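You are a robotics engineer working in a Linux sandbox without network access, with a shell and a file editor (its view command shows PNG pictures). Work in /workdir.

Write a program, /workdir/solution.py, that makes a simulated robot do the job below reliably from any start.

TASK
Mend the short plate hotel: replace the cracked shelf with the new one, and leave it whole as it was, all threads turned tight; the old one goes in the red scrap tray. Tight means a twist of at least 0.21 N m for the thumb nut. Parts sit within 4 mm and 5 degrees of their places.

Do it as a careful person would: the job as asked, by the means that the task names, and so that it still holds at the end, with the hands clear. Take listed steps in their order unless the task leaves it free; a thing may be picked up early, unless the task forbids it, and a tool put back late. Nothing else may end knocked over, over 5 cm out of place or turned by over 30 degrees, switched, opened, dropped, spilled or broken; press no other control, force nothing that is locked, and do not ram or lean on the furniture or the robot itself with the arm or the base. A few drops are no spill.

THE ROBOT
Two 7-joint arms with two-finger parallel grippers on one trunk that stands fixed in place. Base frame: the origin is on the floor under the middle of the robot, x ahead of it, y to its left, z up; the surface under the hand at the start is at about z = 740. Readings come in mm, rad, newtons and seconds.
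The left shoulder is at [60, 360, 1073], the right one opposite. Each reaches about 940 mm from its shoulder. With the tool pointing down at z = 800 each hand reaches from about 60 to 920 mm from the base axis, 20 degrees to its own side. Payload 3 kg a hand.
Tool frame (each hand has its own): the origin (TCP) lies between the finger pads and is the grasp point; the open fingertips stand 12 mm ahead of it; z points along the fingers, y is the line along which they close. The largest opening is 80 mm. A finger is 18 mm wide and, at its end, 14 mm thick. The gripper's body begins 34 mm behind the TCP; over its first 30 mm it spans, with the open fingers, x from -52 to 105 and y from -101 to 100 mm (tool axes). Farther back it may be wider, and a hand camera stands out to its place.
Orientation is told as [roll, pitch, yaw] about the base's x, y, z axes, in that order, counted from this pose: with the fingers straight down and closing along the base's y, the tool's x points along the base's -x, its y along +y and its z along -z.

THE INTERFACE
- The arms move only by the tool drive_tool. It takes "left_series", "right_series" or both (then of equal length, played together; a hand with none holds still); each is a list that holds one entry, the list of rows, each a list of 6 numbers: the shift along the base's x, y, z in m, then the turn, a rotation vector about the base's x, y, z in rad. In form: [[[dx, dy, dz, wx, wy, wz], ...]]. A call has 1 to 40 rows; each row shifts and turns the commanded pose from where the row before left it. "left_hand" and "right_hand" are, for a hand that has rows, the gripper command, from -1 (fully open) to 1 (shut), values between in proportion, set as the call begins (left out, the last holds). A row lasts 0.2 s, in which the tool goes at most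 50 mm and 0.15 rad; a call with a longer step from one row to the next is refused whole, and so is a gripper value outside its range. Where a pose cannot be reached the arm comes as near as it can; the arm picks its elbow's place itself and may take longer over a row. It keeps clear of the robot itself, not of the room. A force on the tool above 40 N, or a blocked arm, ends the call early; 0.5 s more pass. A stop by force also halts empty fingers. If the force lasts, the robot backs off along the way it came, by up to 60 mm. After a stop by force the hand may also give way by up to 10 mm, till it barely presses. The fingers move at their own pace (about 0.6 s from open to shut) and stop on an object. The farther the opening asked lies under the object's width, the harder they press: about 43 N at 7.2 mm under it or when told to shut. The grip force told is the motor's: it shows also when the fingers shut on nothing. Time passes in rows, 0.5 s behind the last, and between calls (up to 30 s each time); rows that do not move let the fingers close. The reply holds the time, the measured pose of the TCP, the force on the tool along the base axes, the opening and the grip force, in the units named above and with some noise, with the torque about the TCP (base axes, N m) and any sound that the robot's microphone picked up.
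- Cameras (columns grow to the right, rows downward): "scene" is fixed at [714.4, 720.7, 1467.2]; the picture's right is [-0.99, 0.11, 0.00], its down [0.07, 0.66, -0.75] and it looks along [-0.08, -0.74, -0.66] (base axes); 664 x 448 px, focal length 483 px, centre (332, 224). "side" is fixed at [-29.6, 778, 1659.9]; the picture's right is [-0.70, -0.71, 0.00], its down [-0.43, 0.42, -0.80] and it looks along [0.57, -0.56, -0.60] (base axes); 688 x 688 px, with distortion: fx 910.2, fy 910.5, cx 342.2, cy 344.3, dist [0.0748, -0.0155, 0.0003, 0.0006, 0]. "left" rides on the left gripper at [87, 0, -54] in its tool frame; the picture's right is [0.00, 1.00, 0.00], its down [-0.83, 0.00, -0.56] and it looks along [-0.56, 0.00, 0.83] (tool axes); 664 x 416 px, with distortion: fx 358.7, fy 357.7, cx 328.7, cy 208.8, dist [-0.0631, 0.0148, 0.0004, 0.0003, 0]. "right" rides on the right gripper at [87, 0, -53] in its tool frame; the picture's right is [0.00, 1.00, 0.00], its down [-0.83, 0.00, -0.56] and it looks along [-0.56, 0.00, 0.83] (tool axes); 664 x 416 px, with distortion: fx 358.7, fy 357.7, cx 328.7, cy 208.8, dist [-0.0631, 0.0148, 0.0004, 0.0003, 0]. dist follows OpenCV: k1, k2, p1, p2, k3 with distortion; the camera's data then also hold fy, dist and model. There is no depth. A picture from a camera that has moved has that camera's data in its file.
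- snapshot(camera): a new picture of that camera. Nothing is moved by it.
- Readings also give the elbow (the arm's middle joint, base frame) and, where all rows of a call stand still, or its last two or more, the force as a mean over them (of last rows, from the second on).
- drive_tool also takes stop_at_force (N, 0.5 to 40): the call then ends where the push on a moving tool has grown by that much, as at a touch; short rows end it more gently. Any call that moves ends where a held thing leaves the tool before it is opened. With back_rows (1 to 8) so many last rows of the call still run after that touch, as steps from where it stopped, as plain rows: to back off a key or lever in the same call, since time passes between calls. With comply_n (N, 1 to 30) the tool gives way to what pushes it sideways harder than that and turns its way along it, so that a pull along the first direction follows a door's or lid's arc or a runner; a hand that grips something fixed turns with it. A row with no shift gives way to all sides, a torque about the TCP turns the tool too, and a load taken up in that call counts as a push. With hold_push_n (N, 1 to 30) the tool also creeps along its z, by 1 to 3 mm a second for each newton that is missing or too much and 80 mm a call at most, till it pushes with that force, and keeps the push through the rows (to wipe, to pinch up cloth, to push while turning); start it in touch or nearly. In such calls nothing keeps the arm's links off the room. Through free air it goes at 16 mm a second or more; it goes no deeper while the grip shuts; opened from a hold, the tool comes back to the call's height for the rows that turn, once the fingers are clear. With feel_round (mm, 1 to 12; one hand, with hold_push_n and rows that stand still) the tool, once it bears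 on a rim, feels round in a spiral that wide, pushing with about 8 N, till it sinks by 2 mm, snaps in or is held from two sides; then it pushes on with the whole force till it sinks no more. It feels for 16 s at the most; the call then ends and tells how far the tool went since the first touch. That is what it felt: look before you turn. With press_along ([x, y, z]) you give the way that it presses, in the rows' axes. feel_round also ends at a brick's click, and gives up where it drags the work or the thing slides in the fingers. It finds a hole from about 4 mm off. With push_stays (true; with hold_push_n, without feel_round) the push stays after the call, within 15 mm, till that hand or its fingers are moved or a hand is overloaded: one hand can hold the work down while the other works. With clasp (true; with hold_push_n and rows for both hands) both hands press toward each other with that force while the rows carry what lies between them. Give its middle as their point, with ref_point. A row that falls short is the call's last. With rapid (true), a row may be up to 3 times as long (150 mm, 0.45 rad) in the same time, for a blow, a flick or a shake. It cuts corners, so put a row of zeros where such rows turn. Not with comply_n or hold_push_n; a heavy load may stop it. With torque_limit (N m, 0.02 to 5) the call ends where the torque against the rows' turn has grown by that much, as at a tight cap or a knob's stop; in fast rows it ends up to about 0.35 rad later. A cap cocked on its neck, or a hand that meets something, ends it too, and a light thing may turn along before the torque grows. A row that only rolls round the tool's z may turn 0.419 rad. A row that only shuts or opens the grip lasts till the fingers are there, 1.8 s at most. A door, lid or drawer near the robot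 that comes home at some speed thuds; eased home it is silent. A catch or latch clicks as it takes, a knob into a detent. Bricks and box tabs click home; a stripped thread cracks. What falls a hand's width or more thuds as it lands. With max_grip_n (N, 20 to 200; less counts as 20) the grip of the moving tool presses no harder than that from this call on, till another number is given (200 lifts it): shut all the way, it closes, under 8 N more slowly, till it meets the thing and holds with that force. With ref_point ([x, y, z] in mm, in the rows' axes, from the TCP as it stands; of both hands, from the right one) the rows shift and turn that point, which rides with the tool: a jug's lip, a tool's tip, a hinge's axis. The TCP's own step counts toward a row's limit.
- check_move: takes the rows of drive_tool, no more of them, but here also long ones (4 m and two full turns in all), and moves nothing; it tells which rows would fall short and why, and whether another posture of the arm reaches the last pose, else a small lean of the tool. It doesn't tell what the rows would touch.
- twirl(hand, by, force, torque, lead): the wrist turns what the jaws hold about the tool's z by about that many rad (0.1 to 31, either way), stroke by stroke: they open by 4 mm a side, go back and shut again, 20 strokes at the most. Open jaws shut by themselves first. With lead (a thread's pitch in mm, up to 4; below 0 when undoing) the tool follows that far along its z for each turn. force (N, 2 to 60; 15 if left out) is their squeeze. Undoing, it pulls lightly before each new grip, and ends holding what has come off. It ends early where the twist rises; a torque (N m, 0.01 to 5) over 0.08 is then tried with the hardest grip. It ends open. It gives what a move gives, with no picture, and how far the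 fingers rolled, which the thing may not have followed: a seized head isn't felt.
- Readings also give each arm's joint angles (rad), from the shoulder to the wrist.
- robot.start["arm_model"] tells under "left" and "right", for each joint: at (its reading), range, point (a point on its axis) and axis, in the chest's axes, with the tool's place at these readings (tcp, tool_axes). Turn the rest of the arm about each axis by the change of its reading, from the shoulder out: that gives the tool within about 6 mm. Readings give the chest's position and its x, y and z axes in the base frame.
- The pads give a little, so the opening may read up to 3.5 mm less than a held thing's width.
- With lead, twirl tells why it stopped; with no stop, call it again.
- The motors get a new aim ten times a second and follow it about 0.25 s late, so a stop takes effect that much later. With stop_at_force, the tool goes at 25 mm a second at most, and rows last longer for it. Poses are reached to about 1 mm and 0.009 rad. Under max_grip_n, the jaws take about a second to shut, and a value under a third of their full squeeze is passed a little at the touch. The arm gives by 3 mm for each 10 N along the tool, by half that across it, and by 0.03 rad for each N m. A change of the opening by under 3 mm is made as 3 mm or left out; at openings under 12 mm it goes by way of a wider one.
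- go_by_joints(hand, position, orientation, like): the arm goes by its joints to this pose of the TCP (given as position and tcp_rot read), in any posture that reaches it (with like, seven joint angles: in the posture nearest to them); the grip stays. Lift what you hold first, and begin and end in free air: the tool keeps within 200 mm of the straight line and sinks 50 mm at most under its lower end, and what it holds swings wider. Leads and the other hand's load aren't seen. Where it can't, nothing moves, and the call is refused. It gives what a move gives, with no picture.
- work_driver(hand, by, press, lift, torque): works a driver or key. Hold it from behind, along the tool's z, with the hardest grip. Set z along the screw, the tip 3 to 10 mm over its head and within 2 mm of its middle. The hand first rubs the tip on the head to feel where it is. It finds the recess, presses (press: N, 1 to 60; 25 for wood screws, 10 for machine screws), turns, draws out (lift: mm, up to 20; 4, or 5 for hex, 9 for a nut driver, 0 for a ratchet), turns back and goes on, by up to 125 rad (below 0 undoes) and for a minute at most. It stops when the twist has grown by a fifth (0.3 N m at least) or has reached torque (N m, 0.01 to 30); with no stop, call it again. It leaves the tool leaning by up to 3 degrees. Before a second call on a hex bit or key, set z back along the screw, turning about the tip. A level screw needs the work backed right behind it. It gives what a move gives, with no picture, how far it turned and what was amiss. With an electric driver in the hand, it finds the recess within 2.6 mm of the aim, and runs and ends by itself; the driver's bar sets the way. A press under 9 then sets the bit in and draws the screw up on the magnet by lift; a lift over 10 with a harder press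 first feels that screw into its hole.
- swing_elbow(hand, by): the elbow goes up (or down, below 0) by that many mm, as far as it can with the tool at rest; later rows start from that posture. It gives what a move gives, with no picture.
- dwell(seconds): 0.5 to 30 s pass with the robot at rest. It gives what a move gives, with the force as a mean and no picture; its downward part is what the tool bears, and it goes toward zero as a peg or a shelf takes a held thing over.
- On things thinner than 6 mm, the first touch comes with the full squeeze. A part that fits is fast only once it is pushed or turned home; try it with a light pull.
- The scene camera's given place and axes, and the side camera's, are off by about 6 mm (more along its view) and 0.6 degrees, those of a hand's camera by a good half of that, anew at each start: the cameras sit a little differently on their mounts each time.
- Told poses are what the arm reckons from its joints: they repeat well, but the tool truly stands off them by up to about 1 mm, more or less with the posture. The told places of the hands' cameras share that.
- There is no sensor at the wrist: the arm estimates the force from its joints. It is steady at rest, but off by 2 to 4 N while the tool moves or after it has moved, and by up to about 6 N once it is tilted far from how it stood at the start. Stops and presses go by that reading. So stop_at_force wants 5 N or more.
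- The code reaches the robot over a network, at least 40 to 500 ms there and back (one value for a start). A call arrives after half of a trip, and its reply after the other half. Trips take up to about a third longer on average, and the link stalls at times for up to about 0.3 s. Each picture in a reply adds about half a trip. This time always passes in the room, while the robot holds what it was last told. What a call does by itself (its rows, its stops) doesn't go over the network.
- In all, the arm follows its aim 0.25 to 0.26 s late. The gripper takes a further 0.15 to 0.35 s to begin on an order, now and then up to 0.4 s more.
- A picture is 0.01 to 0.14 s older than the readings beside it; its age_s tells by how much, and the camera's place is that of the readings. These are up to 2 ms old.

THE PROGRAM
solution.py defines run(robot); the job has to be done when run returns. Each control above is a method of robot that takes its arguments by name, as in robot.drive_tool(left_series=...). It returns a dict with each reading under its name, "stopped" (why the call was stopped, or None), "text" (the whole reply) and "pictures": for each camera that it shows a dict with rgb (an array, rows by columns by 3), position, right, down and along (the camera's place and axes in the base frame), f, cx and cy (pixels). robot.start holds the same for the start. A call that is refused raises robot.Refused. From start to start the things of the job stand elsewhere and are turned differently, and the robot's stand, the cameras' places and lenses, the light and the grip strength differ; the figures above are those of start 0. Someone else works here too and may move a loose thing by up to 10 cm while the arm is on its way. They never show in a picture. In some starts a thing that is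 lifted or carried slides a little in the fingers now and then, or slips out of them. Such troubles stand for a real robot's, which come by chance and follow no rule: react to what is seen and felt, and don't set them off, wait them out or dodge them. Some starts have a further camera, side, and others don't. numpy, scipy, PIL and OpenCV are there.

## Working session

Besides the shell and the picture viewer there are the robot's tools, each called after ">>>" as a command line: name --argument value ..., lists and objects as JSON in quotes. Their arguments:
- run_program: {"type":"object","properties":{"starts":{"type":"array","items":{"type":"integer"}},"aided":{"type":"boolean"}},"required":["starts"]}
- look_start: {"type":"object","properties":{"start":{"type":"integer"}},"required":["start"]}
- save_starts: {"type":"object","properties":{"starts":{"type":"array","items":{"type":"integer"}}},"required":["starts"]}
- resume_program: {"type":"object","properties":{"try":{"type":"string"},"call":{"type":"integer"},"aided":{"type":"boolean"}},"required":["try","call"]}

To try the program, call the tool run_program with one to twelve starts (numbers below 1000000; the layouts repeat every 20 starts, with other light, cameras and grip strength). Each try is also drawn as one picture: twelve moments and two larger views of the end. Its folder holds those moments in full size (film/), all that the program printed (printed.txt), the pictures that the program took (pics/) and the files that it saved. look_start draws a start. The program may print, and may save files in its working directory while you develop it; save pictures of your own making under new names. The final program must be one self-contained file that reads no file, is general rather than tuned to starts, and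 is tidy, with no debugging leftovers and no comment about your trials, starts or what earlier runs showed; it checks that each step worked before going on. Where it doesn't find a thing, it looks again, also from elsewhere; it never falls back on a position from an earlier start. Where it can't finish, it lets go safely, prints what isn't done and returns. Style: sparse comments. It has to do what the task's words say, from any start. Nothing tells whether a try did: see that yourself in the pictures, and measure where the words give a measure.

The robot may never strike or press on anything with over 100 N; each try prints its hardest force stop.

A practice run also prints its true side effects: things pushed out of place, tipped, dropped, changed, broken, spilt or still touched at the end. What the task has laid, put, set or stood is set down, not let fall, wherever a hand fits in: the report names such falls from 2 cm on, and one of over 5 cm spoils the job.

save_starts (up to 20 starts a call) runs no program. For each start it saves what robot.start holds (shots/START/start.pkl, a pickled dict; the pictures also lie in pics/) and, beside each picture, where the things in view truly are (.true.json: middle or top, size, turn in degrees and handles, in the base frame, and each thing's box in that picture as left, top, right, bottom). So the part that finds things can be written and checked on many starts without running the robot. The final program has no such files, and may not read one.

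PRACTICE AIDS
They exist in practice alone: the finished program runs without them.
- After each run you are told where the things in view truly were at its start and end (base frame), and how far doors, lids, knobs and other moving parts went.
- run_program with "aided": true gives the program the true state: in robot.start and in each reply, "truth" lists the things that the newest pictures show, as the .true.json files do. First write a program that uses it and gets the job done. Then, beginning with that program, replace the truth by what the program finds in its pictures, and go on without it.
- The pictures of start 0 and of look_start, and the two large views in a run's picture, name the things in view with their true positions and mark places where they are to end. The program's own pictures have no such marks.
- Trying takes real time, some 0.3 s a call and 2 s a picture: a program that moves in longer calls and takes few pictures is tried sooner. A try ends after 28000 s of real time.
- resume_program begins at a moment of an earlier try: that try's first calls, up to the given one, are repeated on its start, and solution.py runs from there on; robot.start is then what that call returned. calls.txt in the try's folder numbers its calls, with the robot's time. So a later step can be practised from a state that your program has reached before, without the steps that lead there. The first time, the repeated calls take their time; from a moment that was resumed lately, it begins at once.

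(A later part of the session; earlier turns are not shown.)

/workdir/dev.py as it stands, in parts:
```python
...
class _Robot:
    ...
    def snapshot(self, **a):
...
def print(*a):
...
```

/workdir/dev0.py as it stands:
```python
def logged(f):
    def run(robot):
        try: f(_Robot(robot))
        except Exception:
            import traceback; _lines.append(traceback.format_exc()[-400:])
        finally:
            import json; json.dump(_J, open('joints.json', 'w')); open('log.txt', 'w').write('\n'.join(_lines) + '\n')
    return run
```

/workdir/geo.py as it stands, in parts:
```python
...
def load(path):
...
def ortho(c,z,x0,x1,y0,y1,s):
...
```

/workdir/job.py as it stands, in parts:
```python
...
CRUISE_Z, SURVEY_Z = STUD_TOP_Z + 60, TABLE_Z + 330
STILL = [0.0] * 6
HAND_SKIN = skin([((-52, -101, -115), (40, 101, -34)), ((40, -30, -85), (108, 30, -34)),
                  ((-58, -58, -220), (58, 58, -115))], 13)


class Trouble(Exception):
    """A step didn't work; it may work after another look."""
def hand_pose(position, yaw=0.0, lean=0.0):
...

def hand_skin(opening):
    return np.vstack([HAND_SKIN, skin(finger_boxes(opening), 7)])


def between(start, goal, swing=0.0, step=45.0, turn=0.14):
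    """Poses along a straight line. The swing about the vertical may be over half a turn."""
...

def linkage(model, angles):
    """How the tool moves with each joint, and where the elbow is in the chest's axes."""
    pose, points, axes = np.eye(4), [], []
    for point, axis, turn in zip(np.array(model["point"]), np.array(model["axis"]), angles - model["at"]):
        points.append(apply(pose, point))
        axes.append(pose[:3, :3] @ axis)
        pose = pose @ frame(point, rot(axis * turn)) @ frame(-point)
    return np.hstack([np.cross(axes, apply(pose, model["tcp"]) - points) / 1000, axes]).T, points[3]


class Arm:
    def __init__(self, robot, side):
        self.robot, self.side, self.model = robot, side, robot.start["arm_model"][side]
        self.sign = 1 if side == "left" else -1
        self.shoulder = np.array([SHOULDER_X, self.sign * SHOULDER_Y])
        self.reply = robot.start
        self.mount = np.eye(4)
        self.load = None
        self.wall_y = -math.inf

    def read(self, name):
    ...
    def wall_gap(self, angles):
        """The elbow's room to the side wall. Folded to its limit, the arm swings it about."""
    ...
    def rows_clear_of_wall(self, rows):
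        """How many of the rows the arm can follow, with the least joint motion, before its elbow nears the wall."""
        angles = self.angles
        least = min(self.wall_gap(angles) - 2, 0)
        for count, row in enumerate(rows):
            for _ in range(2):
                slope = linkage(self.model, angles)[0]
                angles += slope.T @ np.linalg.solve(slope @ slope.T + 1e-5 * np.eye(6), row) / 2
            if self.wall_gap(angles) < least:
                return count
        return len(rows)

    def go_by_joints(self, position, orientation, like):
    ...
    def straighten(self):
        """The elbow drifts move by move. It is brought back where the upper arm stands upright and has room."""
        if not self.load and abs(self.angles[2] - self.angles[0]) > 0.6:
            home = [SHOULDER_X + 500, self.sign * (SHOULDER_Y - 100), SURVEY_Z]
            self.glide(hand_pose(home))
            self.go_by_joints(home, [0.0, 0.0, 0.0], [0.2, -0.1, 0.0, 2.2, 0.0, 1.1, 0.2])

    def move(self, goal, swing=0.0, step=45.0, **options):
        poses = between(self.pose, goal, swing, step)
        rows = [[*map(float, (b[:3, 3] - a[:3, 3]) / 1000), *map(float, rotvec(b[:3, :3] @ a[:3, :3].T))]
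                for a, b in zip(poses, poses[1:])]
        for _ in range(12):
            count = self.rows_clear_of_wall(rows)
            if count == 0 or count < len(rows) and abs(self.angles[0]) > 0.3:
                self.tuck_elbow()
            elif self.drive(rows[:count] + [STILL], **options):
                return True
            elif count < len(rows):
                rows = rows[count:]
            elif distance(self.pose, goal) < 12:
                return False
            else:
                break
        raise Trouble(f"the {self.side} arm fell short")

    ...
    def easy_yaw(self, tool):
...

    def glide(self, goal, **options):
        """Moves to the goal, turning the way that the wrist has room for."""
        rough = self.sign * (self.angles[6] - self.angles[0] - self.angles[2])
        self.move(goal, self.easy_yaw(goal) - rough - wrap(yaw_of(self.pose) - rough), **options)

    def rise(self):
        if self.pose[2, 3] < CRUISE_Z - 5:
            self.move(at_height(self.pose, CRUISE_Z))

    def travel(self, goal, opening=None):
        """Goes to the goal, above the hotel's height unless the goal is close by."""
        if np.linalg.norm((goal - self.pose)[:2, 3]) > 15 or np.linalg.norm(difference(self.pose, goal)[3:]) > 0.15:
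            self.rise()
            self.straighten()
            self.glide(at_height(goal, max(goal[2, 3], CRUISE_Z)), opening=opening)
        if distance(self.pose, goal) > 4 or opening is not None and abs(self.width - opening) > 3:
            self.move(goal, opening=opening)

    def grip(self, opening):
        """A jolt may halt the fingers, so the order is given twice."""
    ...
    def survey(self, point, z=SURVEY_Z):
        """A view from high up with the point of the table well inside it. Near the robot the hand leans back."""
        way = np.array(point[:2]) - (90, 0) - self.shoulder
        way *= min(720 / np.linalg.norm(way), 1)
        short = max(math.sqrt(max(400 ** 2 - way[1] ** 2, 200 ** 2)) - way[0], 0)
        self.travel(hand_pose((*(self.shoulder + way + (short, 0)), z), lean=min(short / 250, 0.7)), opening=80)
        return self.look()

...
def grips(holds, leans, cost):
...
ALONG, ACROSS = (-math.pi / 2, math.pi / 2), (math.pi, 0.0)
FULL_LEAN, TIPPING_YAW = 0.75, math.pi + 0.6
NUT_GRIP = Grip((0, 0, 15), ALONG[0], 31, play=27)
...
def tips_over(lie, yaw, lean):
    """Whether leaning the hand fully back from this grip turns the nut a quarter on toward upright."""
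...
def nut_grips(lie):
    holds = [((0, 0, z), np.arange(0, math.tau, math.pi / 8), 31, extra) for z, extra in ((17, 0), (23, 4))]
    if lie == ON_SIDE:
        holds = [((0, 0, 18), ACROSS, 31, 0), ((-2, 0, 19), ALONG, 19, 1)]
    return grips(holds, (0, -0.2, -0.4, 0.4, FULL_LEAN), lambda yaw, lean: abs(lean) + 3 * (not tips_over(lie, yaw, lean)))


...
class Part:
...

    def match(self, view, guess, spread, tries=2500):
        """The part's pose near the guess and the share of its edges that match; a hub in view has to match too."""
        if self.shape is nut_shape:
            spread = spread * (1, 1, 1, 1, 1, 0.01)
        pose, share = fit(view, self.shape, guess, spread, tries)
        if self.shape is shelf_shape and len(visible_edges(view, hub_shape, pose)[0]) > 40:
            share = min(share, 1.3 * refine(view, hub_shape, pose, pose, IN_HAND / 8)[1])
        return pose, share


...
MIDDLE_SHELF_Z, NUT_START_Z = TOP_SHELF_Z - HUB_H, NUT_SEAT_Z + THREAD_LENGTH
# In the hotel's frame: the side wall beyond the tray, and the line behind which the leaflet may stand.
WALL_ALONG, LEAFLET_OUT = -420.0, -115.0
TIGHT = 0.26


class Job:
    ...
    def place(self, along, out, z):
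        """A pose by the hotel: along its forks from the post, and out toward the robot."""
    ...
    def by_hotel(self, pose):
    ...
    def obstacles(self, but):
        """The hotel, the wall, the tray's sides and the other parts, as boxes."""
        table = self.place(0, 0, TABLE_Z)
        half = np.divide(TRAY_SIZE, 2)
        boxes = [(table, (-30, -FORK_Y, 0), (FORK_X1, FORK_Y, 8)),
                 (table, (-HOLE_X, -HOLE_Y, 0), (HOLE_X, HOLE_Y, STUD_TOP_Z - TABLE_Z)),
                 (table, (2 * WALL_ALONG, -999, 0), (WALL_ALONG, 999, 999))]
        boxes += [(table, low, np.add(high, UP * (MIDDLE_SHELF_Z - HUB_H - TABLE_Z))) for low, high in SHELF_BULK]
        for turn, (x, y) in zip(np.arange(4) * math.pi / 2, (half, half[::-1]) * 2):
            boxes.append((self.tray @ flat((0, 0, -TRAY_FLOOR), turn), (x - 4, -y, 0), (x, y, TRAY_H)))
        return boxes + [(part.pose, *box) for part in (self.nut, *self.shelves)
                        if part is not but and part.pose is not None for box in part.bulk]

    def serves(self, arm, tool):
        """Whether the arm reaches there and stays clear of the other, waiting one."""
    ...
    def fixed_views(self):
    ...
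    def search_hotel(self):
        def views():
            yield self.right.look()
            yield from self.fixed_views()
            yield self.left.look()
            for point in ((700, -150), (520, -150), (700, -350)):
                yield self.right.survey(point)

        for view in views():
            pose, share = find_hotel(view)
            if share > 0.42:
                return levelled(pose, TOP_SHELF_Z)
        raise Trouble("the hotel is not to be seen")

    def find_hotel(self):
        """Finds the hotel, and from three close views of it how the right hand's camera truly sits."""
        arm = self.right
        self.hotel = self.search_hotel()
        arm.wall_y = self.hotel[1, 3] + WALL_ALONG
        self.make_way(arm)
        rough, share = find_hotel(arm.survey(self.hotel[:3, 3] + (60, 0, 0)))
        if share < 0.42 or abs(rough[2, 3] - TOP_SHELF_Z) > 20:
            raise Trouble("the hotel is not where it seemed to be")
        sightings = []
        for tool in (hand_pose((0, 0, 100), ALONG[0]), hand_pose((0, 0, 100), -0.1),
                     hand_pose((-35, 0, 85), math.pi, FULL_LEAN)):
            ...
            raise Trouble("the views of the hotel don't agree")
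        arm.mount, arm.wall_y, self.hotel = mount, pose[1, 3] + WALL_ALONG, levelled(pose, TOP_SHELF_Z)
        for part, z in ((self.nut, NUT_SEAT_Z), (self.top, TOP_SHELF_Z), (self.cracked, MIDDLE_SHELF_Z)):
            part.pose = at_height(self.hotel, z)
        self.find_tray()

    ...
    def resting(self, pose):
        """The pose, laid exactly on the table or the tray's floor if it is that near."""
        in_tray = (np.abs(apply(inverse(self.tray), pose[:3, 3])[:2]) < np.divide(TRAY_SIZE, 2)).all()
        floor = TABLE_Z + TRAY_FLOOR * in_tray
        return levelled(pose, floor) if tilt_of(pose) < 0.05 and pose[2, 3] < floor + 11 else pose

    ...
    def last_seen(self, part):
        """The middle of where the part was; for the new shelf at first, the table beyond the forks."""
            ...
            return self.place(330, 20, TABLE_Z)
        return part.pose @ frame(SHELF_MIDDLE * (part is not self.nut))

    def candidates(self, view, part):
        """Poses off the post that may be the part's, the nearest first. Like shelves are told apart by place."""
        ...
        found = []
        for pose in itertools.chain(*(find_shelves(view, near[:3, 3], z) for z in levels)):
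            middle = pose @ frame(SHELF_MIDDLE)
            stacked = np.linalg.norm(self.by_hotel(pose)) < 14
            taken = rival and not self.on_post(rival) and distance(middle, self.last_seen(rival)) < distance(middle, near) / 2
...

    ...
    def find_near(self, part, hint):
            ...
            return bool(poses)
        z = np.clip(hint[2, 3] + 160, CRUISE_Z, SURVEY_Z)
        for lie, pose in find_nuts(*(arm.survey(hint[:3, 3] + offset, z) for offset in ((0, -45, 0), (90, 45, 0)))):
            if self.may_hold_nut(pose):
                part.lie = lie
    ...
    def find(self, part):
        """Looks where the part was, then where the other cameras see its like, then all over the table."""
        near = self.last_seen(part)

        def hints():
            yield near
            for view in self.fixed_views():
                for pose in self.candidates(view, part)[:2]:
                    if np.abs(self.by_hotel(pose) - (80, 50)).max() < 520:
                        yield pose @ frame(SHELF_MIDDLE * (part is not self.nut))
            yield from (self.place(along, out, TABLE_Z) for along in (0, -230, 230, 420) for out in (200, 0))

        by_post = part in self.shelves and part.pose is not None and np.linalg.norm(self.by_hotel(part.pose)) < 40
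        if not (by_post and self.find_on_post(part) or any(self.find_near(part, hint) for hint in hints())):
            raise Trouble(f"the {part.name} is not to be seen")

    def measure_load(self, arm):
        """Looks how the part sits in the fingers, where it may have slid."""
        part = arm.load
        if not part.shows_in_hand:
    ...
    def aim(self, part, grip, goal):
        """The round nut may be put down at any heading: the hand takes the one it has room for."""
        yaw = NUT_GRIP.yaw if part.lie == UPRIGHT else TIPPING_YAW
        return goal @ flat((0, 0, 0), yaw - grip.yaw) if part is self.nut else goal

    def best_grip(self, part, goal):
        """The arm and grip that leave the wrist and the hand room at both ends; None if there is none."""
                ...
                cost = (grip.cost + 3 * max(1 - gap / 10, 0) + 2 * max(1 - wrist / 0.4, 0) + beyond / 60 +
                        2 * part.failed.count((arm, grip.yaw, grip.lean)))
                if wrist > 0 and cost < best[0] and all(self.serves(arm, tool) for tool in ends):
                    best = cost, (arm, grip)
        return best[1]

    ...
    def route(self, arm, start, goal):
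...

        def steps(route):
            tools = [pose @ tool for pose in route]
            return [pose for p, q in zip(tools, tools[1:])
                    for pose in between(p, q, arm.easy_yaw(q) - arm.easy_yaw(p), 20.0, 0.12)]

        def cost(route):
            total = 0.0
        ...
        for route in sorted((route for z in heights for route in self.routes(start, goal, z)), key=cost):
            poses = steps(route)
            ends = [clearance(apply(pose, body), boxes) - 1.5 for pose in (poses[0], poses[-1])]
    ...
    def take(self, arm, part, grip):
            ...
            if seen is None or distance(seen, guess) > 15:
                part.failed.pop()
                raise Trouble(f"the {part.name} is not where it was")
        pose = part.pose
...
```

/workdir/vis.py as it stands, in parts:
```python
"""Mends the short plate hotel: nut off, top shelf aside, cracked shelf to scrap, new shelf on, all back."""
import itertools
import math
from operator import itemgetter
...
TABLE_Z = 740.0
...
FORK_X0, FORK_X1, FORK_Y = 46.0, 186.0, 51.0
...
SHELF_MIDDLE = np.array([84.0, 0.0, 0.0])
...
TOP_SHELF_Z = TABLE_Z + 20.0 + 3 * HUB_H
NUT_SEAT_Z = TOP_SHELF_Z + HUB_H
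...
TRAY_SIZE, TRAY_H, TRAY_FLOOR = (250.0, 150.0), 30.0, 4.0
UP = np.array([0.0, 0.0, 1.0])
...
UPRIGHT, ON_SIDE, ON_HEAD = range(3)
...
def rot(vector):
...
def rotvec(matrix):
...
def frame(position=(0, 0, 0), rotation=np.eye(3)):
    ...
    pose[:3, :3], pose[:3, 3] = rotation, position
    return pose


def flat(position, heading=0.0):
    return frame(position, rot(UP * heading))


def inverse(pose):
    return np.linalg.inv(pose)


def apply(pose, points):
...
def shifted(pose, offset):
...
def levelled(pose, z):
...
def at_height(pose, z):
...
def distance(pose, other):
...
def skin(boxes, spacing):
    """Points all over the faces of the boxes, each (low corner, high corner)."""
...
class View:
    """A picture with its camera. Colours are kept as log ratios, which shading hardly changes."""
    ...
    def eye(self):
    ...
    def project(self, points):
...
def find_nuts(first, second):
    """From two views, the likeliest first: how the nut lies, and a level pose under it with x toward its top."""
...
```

View /workdir/runs/028_start0/film.png

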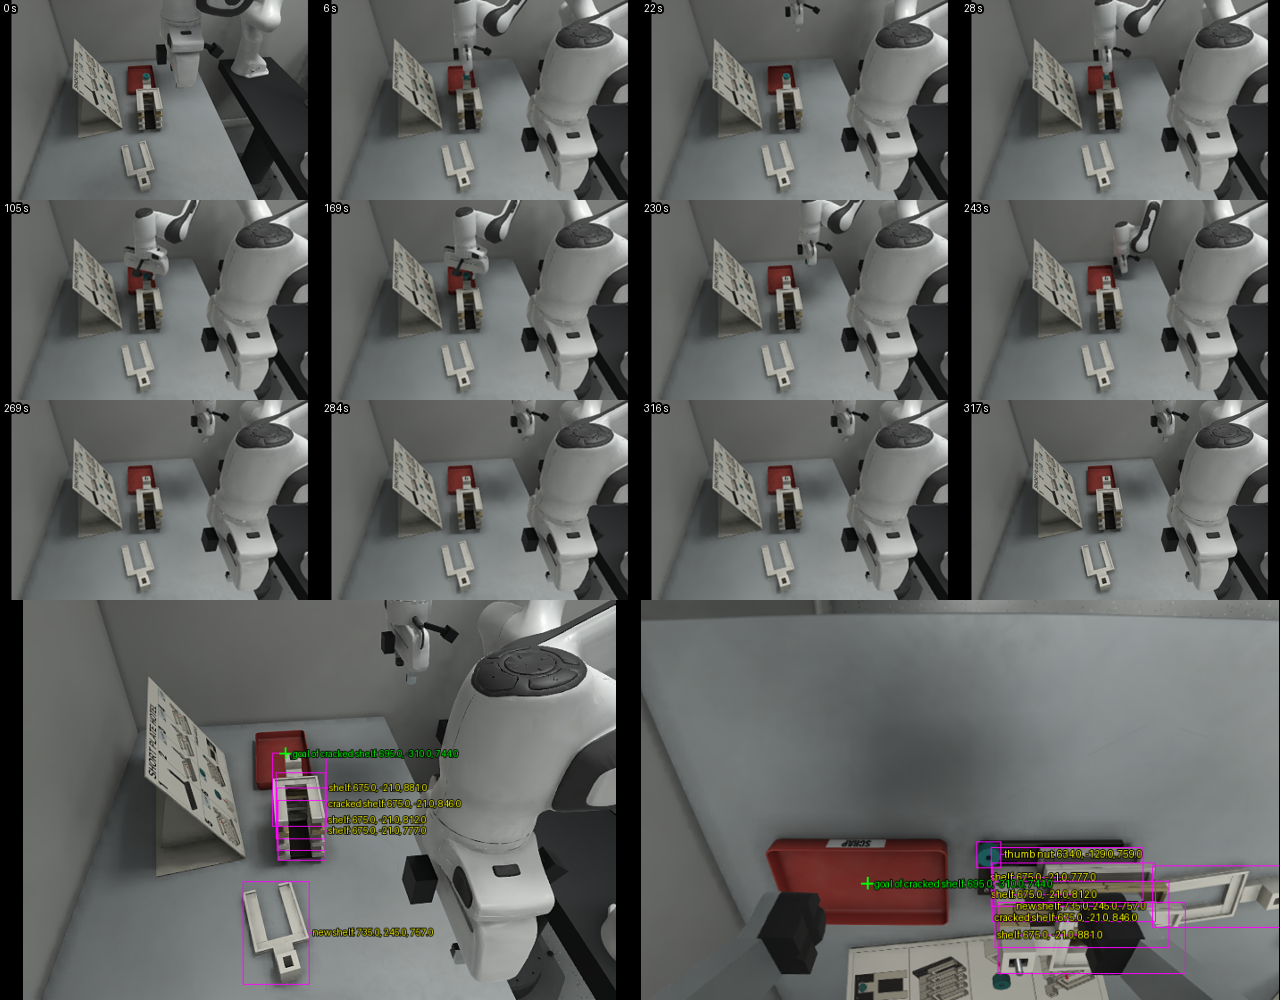

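```bash
cd /workdir; cat > exp5.py <<'E'

@logged
def run(robot):
    import pickle
    L = Arm(robot, "left"); out = []
    for pos, yaw, lean in (((700, 420, 1130), -0.1, 0), ((700, 420, 1130), 1.47, 0), ((700, 420, 1130), -1.67, 0)):
        L.glide(hand_pose(pos, yaw, lean), opening=40)
        out.append((L.pose, robot.snapshot(camera='scene')['pictures']['scene']))
    pickle.dump(out, open('hand.pkl', 'wb'))
E
cat vis.py job.py dev.py dev0.py exp5.py > solution.py; python3 -c "import solution"
```

```text
(no output)
```

>>> run_program --starts '[0]' --aided true

```text
start 0: the program ran to its end; ended at 11 s after 6 calls; force stops 0; side effects: none; picture: runs/029_start0/film.png
truly, at the start (base frame, mm): shelf middle [675.0, -21.0, 777.0], turned -90.0 degrees; shelf middle [675.0, -21.0, 812.0], turned -90.0 degrees; new shelf middle [735.0, 245.0, 757.0], turned 100.0 degrees; shelf middle [675.0, -21.0, 882.0], turned -90.0 degrees; thumb nut middle [675.0, -105.0, 910.0], turned -90.0 degrees; cracked shelf middle [675.0, -21.0, 847.0], turned -90.0 degrees; scrap top [695.0, -310.0, 744.0], turned -90.0 degrees; blue well insert middle [640.0, 420.0, 753.0], turned -90.0 degrees; green well insert middle [715.0, 420.0, 753.0], turned -90.0 degrees
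truly, at the end (base frame, mm): shelf middle [675.0, -21.0, 777.0], turned -90.0 degrees; shelf middle [675.0, -21.0, 812.0], turned -90.0 degrees; new shelf middle [735.0, 245.0, 757.0], turned 100.0 degrees; shelf middle [675.0, -21.0, 882.0], turned -90.0 degrees; thumb nut middle [675.0, -105.0, 910.0], turned -90.0 degrees; cracked shelf middle [675.0, -21.0, 847.0], turned -90.0 degrees; scrap top [695.0, -310.0, 744.0], turned -90.0 degrees; green well insert middle [715.0, 420.0, 753.0], turned -90.0 degrees; blue well insert middle [640.0, 420.0, 753.0], turned -90.0 degrees; blue well insert middle [715.0, 492.0, 753.0], turned -90.0 degrees; green well insert middle [640.0, 492.0, 753.0], turned -90.0 degrees; deep lid middle [825.0, 495.0, 764.0], turned -88.0 degrees; yellow well insert middle [715.0, 565.0, 753.0], turned -90.0 degrees; yellow well insert middle [640.0, 565.0, 753.0], turned -90.0 degrees
```

```bash
cd /workdir; cat > t12.py <<'E'
import pickle, numpy as np, cv2
exec(open('vis.py').read())
out=pickle.load(open('runs/029_start0/hand.pkl','rb')); ims=[]
for k,(pose,pic) in enumerate(out):
    v=View(pic); S=4
    c=v.project(apply(pose,[(20,0,-60)]))[0].astype(int); x0,y0=max(c[0]-110,0),max(c[1]-100,0)
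    im=cv2.resize(v.rgb[y0:y0+200,x0:x0+220,::-1],None,fx=3,fy=3,interpolation=cv2.INTER_CUBIC)
    P=lambda p: tuple(np.rint((v.project(apply(pose,[p]))[0]-(x0,y0)+.5)*3).astype(int).tolist())
    if k==0:
        for x in (-52,-30,0,30,105): cv2.line(im,P((x,0,12)),P((x,0,-140)),(0,255,0),1)
        for z in (0,-34,-64,-100): cv2.line(im,P((-60,0,z)),P((110,0,z)),(0,0,255),1)
    else:
        x=-52 if pose[1,0]<0 else 105
        for y in (-30,-15,0,15,30): cv2.line(im,P((x,y,-34)),P((x,y,-115)),(0,255,0),1)
        for z in (-34,-64,-100): cv2.line(im,P((x,-40,z)),P((x,40,z)),(0,0,255),1)
    ims.append(cv2.copyMakeBorder(im,0,600-im.shape[0],0,660-im.shape[1],cv2.BORDER_CONSTANT))
cv2.imwrite('v/hand.png',np.hstack(ims))
E
python3 t12.py
```

```text
(no output)
```

View /workdir/v/hand.png

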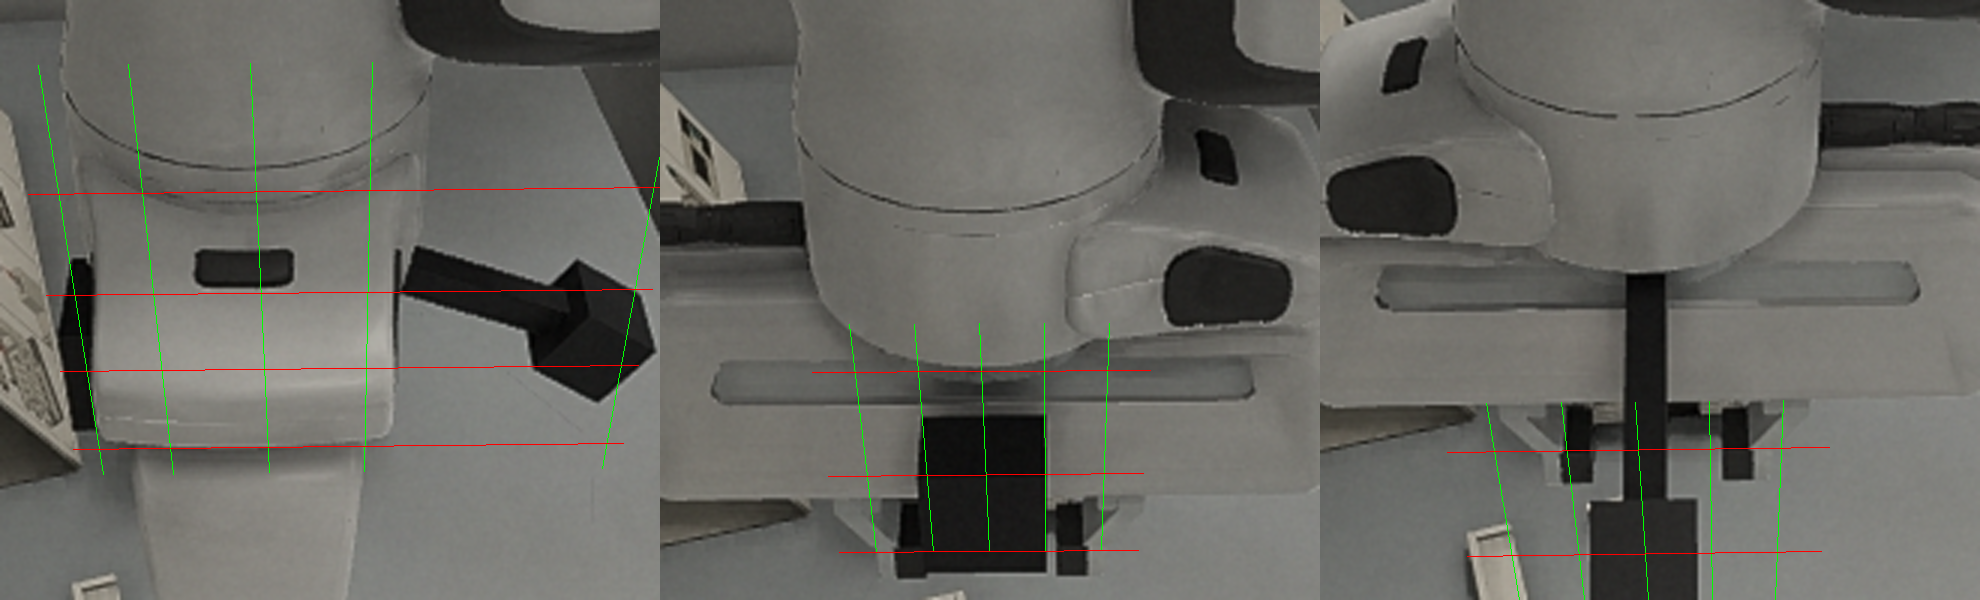

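```bash
cd /workdir; python3 - <<'E'
import cv2, numpy as np, glob
from geo import *
ims=[]
for f in ['runs/028_start0/pics/004_right.png','runs/028_start0/pics/049_right.png','runs/028_start0/pics/050_right.png']:
    c=load(f); print(c['position'])
    im=ortho(c,750,675-100,675+100,-105-80,-105+230,2)
    for out in (-60,-50,50,60): cv2.line(im,(0,int((100+out)*2)),(619,int((100+out)*2)),(0,255,0),1)
    for al in (-40,-30,190,200): cv2.line(im,(int((230-al)*2),0),(int((230-al)*2),399),(0,255,255),1)
    ims.append(im)
cv2.imwrite('v/plate.png',np.hstack(ims))
E
```

```text
[ 555.6 -105.4 1124.2]
[ 475.8 -398.7  857. ]
[ 475.8 -398.7  856.9]
```

View /workdir/v/plate.png

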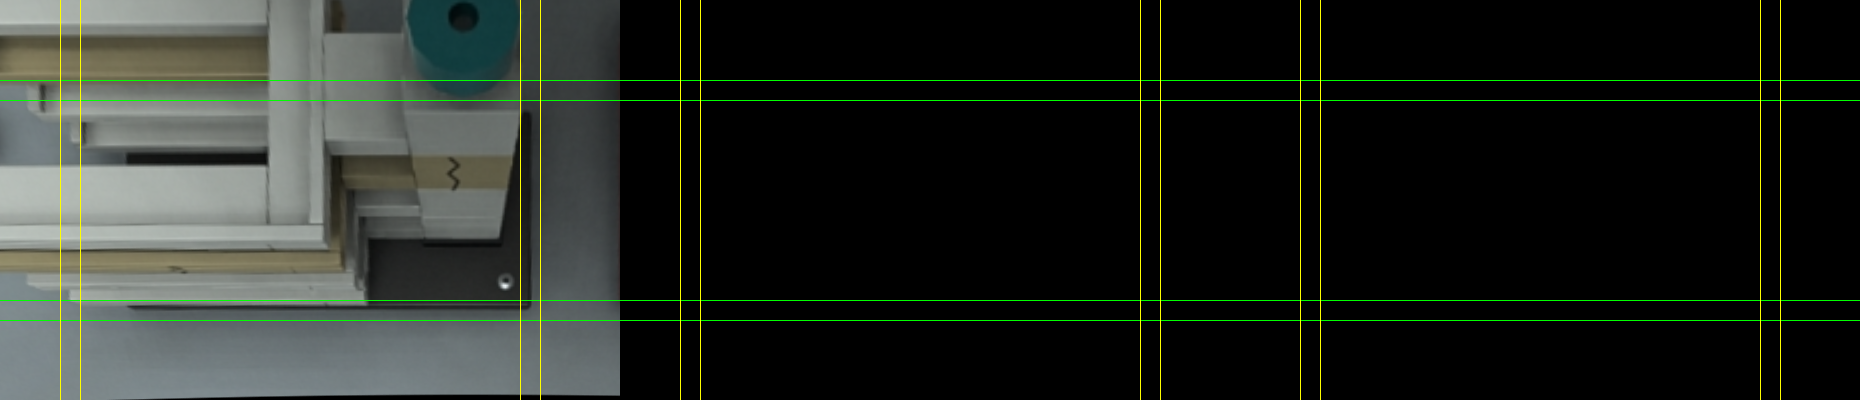

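```bash
cd /workdir; python3 - <<'E'
s=open('job.py').read()
def rep(a,b):
    global s
    assert s.count(a)==1,(s.count(a),a)
    s=s.replace(a,b)
rep('''HAND_SKIN = skin([((-52, -101, -115), (40, 101, -34)), ((40, -30, -85), (108, 30, -34)),
                  ((-58, -58, -220), (58, 58, -115))], 13)
''','''HAND_SKIN = skin([((-32, -101, -115), (32, 101, -34)), ((-52, -17, -90), (108, 17, -34)),
                  ((-52, -90, -220), (52, 90, -115))], 13)
''')
rep('''def hand_skin(opening):''','''@functools.cache
def hand_skin(opening):''')
rep('''def linkage(model, angles):''','''def rows_along(poses):
    return [[*map(float, (b[:3, 3] - a[:3, 3]) / 1000), *map(float, rotvec(b[:3, :3] @ a[:3, :3].T))]
            for a, b in zip(poses, poses[1:])]


def linkage(model, angles):''')
rep('''class Arm:
''','''def postures(model, angles, rows):
    """The joint angles after each row: the arm follows with the least joint motion that its limits allow."""
    low, high = np.transpose(model["range"])
    for row in rows:
        for _ in range(2):
            slope = linkage(model, angles)[0]
            for _ in range(2):
                moved = angles + slope.T @ np.linalg.solve(slope @ slope.T + 1e-5 * np.eye(6), row) / 2
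                slope = slope * ((low < moved) & (moved < high))
            angles = np.clip(moved, low, high)
        yield angles


class Arm:
''')
rep('''        self.wall_y = -math.inf
''','''        self.wall_y, self.far_x = -math.inf, math.inf
        self.first_pose, self.first_angles = self.pose, self.angles
''')
rep('''        """How many of the rows the arm can follow, with the least joint motion, before its elbow nears the wall."""
        angles = self.angles
        least = min(self.wall_gap(angles) - 2, 0)
        for count, row in enumerate(rows):
            for _ in range(2):
                slope = linkage(self.model, angles)[0]
                angles += slope.T @ np.linalg.solve(slope @ slope.T + 1e-5 * np.eye(6), row) / 2
            if self.wall_gap(angles) < least:
                return count
        return len(rows)
''','''        """How many of the rows the arm can follow before its elbow nears the wall."""
        least = min(self.wall_gap(self.angles) - 2, 0)
        for count, angles in enumerate(postures(self.model, self.angles, rows)):
            if self.wall_gap(angles) < least:
                return count
        return len(rows)

    def off_wall(self, pose):
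        """The nearest pose at which the hand can turn freely."""
        return shifted(pose, (0, max(self.wall_y + 118 - pose[1, 3], 0), 0))
''')
rep('''abs(self.angles[2] - self.angles[0]) > 0.6:''','''(abs(self.angles[2] - self.angles[0]) > 0.6 or abs(self.angles[4]) > 1.7):''')
rep('''        poses = between(self.pose, goal, swing, step)
        rows = [[*map(float, (b[:3, 3] - a[:3, 3]) / 1000), *map(float, rotvec(b[:3, :3] @ a[:3, :3].T))]
                for a, b in zip(poses, poses[1:])]
''','''        rows = rows_along(between(self.pose, goal, swing, step))
''')
rep('''    def glide(self, goal, **options):
        """Moves to the goal, turning the way that the wrist has room for."""
        rough = self.sign * (self.angles[6] - self.angles[0] - self.angles[2])
''','''    def way(self, tools, step=45.0):
        return [pose for p, q in zip(tools, tools[1:])
                for pose in between(p, q, self.easy_yaw(q) - self.easy_yaw(p), step)]

    def can_follow(self, tools):
        """Whether the wrist gets through these poses without flipping over or meeting its limit."""
        low, high = self.model["range"][6]
        rows = rows_along(self.way([self.first_pose, at_height(tools[0], CRUISE_Z), *tools]))
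        return all(abs(angles[4]) < 1.7 and low + 0.05 < angles[6] < high - 0.05
                   for angles in postures(self.model, self.first_angles, rows))

    def glide(self, goal, **options):
        """Moves to the goal, turning the way that the wrist has room for."""
        rough = self.sign * (self.angles @ (-1, 0, -1, 0, 1, 0, 1))
''')
rep('''            self.rise()
            self.straighten()
            self.glide(at_height(goal, max(goal[2, 3], CRUISE_Z)), opening=opening)
''','''            above = at_height(goal, max(goal[2, 3], CRUISE_Z))
            self.rise()
            self.straighten()
            self.glide(self.off_wall(above), opening=opening)
            if distance(self.pose, above) > 12:
                self.move(above)
''')
rep('''            self.move(at_height(self.pose, CRUISE_Z))
''','''            self.move(at_height(self.pose, CRUISE_Z))
        if distance(self.pose, self.off_wall(self.pose)) > 5:
            self.move(self.off_wall(self.pose))
''')
rep('''        way = np.array(point[:2]) - (90, 0) - self.shoulder
''','''        way = np.array([min(point[0] - 90, self.far_x - 65), point[1]]) - self.shoulder
''')
rep('''        self.travel(hand_pose((*(self.shoulder + way + (short, 0)), z), lean=min(short / 250, 0.7)), opening=80)
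''','''        tool = hand_pose((*(self.shoulder + way + (short, 0)), z), lean=min(short / 250, 0.7))
        self.travel(self.off_wall(tool), opening=80)
''')
rep('''    holds = [((0, 0, z), np.arange(0, math.tau, math.pi / 8), 31, extra) for z, extra in ((17, 0), (23, 4))]
    if lie == ON_SIDE:
        holds = [((0, 0, 18), ACROSS, 31, 0), ((-2, 0, 19), ALONG, 19, 1)]
    return grips(holds, (0, -0.2, -0.4, 0.4, FULL_LEAN), lambda yaw, lean: abs(lean) + 3 * (not tips_over(lie, yaw, lean)))
''','''    """The grips on the nut as it lies. In a tight place the fingers take it off their middle."""
    holds = [((0, 0, 17), np.arange(0, math.tau, math.pi / 12), 31, 0)]
    if lie == ON_SIDE:
        holds = [((0, 0, 18), ACROSS, 31, 0), ((-2, 0, 19), ALONG, 19, 1)]
    holds = [(position + rot(UP * yaw) @ (aside, 0, up), [yaw], width, extra + (abs(aside) + up) / 2)
             for position, yaws, width, extra in holds for yaw in yaws for aside in (0, -6, 6) for up in (0, 6)]
    return grips(holds, (0, -0.2, -0.4, 0.3, 0.55, FULL_LEAN),
                 lambda yaw, lean: abs(lean) + 3 * (not tips_over(lie, yaw, lean)))
''')
rep('''(table, (-30, -FORK_Y, 0), (FORK_X1, FORK_Y, 8)),''','''(table, *BASE_PLATE),''')
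rep('''WALL_ALONG, LEAFLET_OUT = -420.0, -115.0
''','''WALL_ALONG, LEAFLET_OUT = -420.0, -115.0
BASE_PLATE = (-35, -53, 0), (167, 53, 10)
''')
rep('''        self.hotel = self.search_hotel()
        arm.wall_y = self.hotel[1, 3] + WALL_ALONG
''','''        self.set_hotel(self.search_hotel())
''')
rep('''        arm.mount, arm.wall_y, self.hotel = mount, pose[1, 3] + WALL_ALONG, levelled(pose, TOP_SHELF_Z)
        for part, z in ((self.nut, NUT_SEAT_Z), (self.top, TOP_SHELF_Z), (self.cracked, MIDDLE_SHELF_Z)):
            part.pose = at_height(self.hotel, z)
''','''        arm.mount = mount
        self.set_hotel(pose)
''')
rep('''                return levelled(pose, TOP_SHELF_Z)
        raise Trouble("the hotel is not to be seen")
''','''                return pose
        raise Trouble("the hotel is not to be seen")

    def set_hotel(self, pose):
        self.hotel = levelled(pose, TOP_SHELF_Z)
        for arm in (self.left, self.right):
            arm.wall_y, arm.far_x = pose[1, 3] + WALL_ALONG, pose[0, 3] - LEAFLET_OUT
        for part, z in ((self.nut, NUT_SEAT_Z), (self.top, TOP_SHELF_Z), (self.cracked, MIDDLE_SHELF_Z)):
            part.pose = at_height(self.hotel, z)
''')
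rep('''        """The pose, laid exactly on the table or the tray's floor if it is that near."""
        in_tray = (np.abs(apply(inverse(self.tray), pose[:3, 3])[:2]) < np.divide(TRAY_SIZE, 2)).all()
        floor = TABLE_Z + TRAY_FLOOR * in_tray
''','''        """The pose, laid exactly on the table, the tray's floor or the hotel's base if it is that near."""
        low, high = BASE_PLATE
        in_tray = (np.abs(apply(inverse(self.tray), pose[:3, 3])[:2]) < np.divide(TRAY_SIZE, 2)).all()
        on_base = (low[:2] < self.by_hotel(pose)).all() and (self.by_hotel(pose) < high[:2]).all()
        floor = TABLE_Z + TRAY_FLOOR * in_tray + high[2] * on_base
''')
rep('''        z = np.clip(hint[2, 3] + 160, CRUISE_Z, SURVEY_Z)
        for lie, pose in find_nuts(*(arm.survey(hint[:3, 3] + offset, z) for offset in ((0, -45, 0), (90, 45, 0)))):
''','''        views = [arm.survey(hint[:3, 3] + offset, CRUISE_Z) for offset in ((0, -45, 0), (90, 45, 0))]
        for lie, pose in find_nuts(*views):
''')
rep('''        """Looks where the part was, then where the other cameras see its like, then all over the table."""
        near = self.last_seen(part)

        def hints():
            yield near
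            for view in self.fixed_views():
                for pose in self.candidates(view, part)[:2]:
                    if np.abs(self.by_hotel(pose) - (80, 50)).max() < 520:
                        yield pose @ frame(SHELF_MIDDLE * (part is not self.nut))
            yield from (self.place(along, out, TABLE_Z) for along in (0, -230, 230, 420) for out in (200, 0))
''','''        """Looks where the part was, then ever farther off, above all where the other cameras see its like."""
        near = self.last_seen(part)

        def hints():
            yield near
            likes = [part.middle(pose) for view in self.fixed_views() for pose in self.candidates(view, part)[:2]]
            grid = [self.place(along, out, TABLE_Z) for along in (0, -230, 230, 420) for out in (200, 0)]
            ranked = [(distance(pose, near) * weight, pose) for poses, weight in ((likes, 0.6), (grid, 1)) for pose in poses
                      if np.abs(self.by_hotel(pose) - (30, 50)).max() < 470]
            yield from (pose for _, pose in sorted(ranked, key=itemgetter(0)))
''')
rep('''            raise Trouble(f"the {part.name} is not to be seen")

    def measure_load''','''            raise Trouble(f"the {part.name} is not to be seen")
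        if distance(self.last_seen(part), near) > 15:
            part.failed.clear()

    def measure_load''')
rep('''                part.failed.pop()
''','')
rep('''        return part.pose @ frame(SHELF_MIDDLE * (part is not self.nut))
''','''        return part.middle(part.pose)
''')
rep('''            middle = pose @ frame(SHELF_MIDDLE)
            stacked''','''            middle = part.middle(pose)
            stacked''')
rep('''    def match(self, view, guess''','''    def middle(self, pose):
        return pose @ frame(SHELF_MIDDLE * (self.shape is shelf_shape))

    def match(self, view, guess''')
rep('''        yaw = NUT_GRIP.yaw if part.lie == UPRIGHT else TIPPING_YAW
''','''        yaw = NUT_GRIP.yaw if part.lie == UPRIGHT and grip.lean == 0 else LEANING_YAW
''')
rep("FULL_LEAN, TIPPING_YAW =","FULL_LEAN, LEANING_YAW =")
rep('''                        2 * part.failed.count((arm, grip.yaw, grip.lean)))
                if wrist > 0 and cost < best[0] and all(self.serves(arm, tool) for tool in ends):
                    best = cost, (arm, grip)
''','''                        2 * part.failed.count((arm, grip.yaw, grip.lean)) + 8 * (arm is self.left and part.lie != UPRIGHT))
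                if (wrist > 0 and cost < best[0] and all(self.serves(arm, tool) for tool in ends)
                        and arm.can_follow(ends)):
                    best = cost, (arm, grip)
''')
rep('''        def steps(route):
            tools = [pose @ tool for pose in route]
            return [pose for p, q in zip(tools, tools[1:])
                    for pose in between(p, q, arm.easy_yaw(q) - arm.easy_yaw(p), 20.0, 0.12)]

''','')
rep("poses = steps(route)","poses = arm.way([pose @ tool for pose in route], 20.0)")
open('job.py','w').write(s)
s=open('vis.py').read()
rep("import itertools\n","import functools\nimport itertools\n")
open('vis.py','w').write(s)
E
python3 --version; python3 - <<'E'
import json,glob,numpy as np
for d in sorted(glob.glob('/workdir/runs/027_start*')):
    J=json.load(open(d+'/joints.json'))
    print(d[-12:], [(s, max(abs(j['q'][4]) for j in J if j['side']==s), max(j['q'][6] for j in J if j['side']==s), round(max(abs((j['q'][6]+j['q'][4]-j['q'][0]-j['q'][2])*(1 if s=='left' else -1)-np.arctan2(-j['pose'][0][1],j['pose'][1][1])) for j in J if j['side']==s),2)) for s in ('right','left')])
E
cat > t10.py <<'E'
import pickle, sys, math, time, numpy as np
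exec(open('vis.py').read() + open('job.py').read())
class R:
    start = pickle.load(open('shots/4/start.pkl','rb'))
    class Refused(Exception): pass
J = Job(R())
px,py=map(float,sys.argv[1:3])
J.set_hotel(flat((px,py,865), math.pi/2)); J.tray = J.place(-205,-20,744)
goal = J.place(-10,180,740)
for lie,al,out,h in [(0,-24,40,0),(0,-28,45,0),(0,-29,48,0),(0,-15,36,0),(0,0,40,0),(0,-50,50,0),(0,-50,0,0),(2,-90,74,0),(2,-130,117,0),(2,-10,180,0),(1,-10,180,0.6),(1,-10,180,2.2),(1,-10,180,3.7),(1,-55,92,2),(0,-380,150,0),(0,100,80,0),(0,100,90,0)]:
    J.nut.lie=lie; J.nut.pose = J.resting(J.place(al,out,742) @ flat((0,0,0), h)); t=time.time()
    c=J.best_grip(J.nut,goal)
    print(lie,al,out,h, c and (c[0].side, c[1].tool[:3,3].round(), round(c[1].yaw,2), c[1].lean, c[1].opening), f'{time.time()-t:.1f}s',flush=True)
E
python3 t10.py 575 -105 > /tmp/a.txt & python3 t10.py 775 -105 > /tmp/b.txt; wait; cat /tmp/a.txt /tmp/b.txt
```

```text
Python 3.13.15
/027_start16 [('right', 1.976, 2.046, np.float64(6.49)), ('left', 0.215, 0.396, np.float64(0.13))]
s/027_start2 [('right', 1.728, 1.798, np.float64(6.58)), ('left', 0.562, 0.262, np.float64(6.46))]
/027_start24 [('right', 1.025, 1.093, np.float64(6.49)), ('left', 0.086, -0.173, np.float64(0.02))]
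s/027_start4 [('right', 1.843, 1.7, np.float64(6.5)), ('left', 0.117, 0.99, np.float64(0.03))]
s/027_start7 [('right', 1.712, 1.768, np.float64(6.53)), ('left', 0.183, 0.958, np.float64(0.06))]
s/027_start9 [('right', 1.84, 1.847, np.float64(6.48)), ('left', 0.154, 0.3, np.float64(0.05))]
0 -24 40 0 None 15.9s
0 -28 45 0 None 16.0s
0 -29 48 0 ('left', array([-2.,  6., 17.]), np.float64(4.97), -0.4, 41) 12.8s
0 -15 36 0 None 16.2s
0 0 40 0 None 16.0s
0 -50 50 0 ('left', array([-6.,  0., 17.]), np.float64(3.14), 0.3, 53) 10.7s
0 -50 0 0 None 16.0s
2 -90 74 0 ('right', array([ 0.,  0., 17.]), np.float64(1.31), 0.3, 53) 2.4s
2 -130 117 0 ('right', array([ 0.,  0., 17.]), np.float64(4.45), -0.4, 53) 0.3s
2 -10 180 0 ('right', array([ 0.,  0., 17.]), np.float64(3.93), -0.4, 53) 0.5s
1 -10 180 0.6 ('right', array([ 0.,  0., 18.]), 3.14, 0, 53) 0.0s
1 -10 180 2.2 ('right', array([ 0.,  0., 18.]), 3.14, 0, 53) 0.0s
1 -10 180 3.7 ('right', array([ 0.,  0., 18.]), 3.14, 0, 53) 0.1s
1 -55 92 2 ('right', array([ 0.,  0., 18.]), 3.14, -0.2, 53) 0.1s
0 -380 150 0 None 15.9s
0 100 80 0 None 16.1s
0 100 90 0 ('left', array([ 0.,  0., 23.]), np.float64(4.71), -0.4, 53) 11.4s
0 -24 40 0 None 19.1s
0 -28 45 0 None 19.4s
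0 -29 48 0 ('right', array([-2.,  6., 17.]), np.float64(4.97), -0.4, 41) 15.2s
0 -15 36 0 None 19.3s
0 0 40 0 None 19.3s
0 -50 50 0 ('right', array([ 0.,  0., 23.]), np.float64(6.02), -0.2, 53) 12.9s
0 -50 0 0 ('right', array([-6.,  0., 17.]), np.float64(0.0), -0.4, 53) 12.7s
2 -90 74 0 ('right', array([ 0.,  0., 17.]), np.float64(4.45), -0.4, 53) 0.3s
2 -130 117 0 ('right', array([ 0.,  0., 17.]), np.float64(4.45), -0.4, 53) 0.3s
2 -10 180 0 ('right', array([ 0.,  0., 17.]), np.float64(0.0), -0.4, 53) 0.3s
1 -10 180 0.6 ('right', array([ 0.,  0., 18.]), 3.14, 0, 53) 0.0s
1 -10 180 2.2 ('right', array([ 0.,  0., 18.]), 3.14, 0, 53) 0.0s
1 -10 180 3.7 ('right', array([ 0.,  0., 18.]), 3.14, 0, 53) 0.0s
1 -55 92 2 ('right', array([ 0.,  0., 18.]), 3.14, -0.2, 53) 0.1s
0 -380 150 0 None 19.4s
0 100 80 0 None 20.8s
0 100 90 0 ('right', array([ 0.,  0., 17.]), np.float64(4.71), -0.4, 53) 3.5s
```

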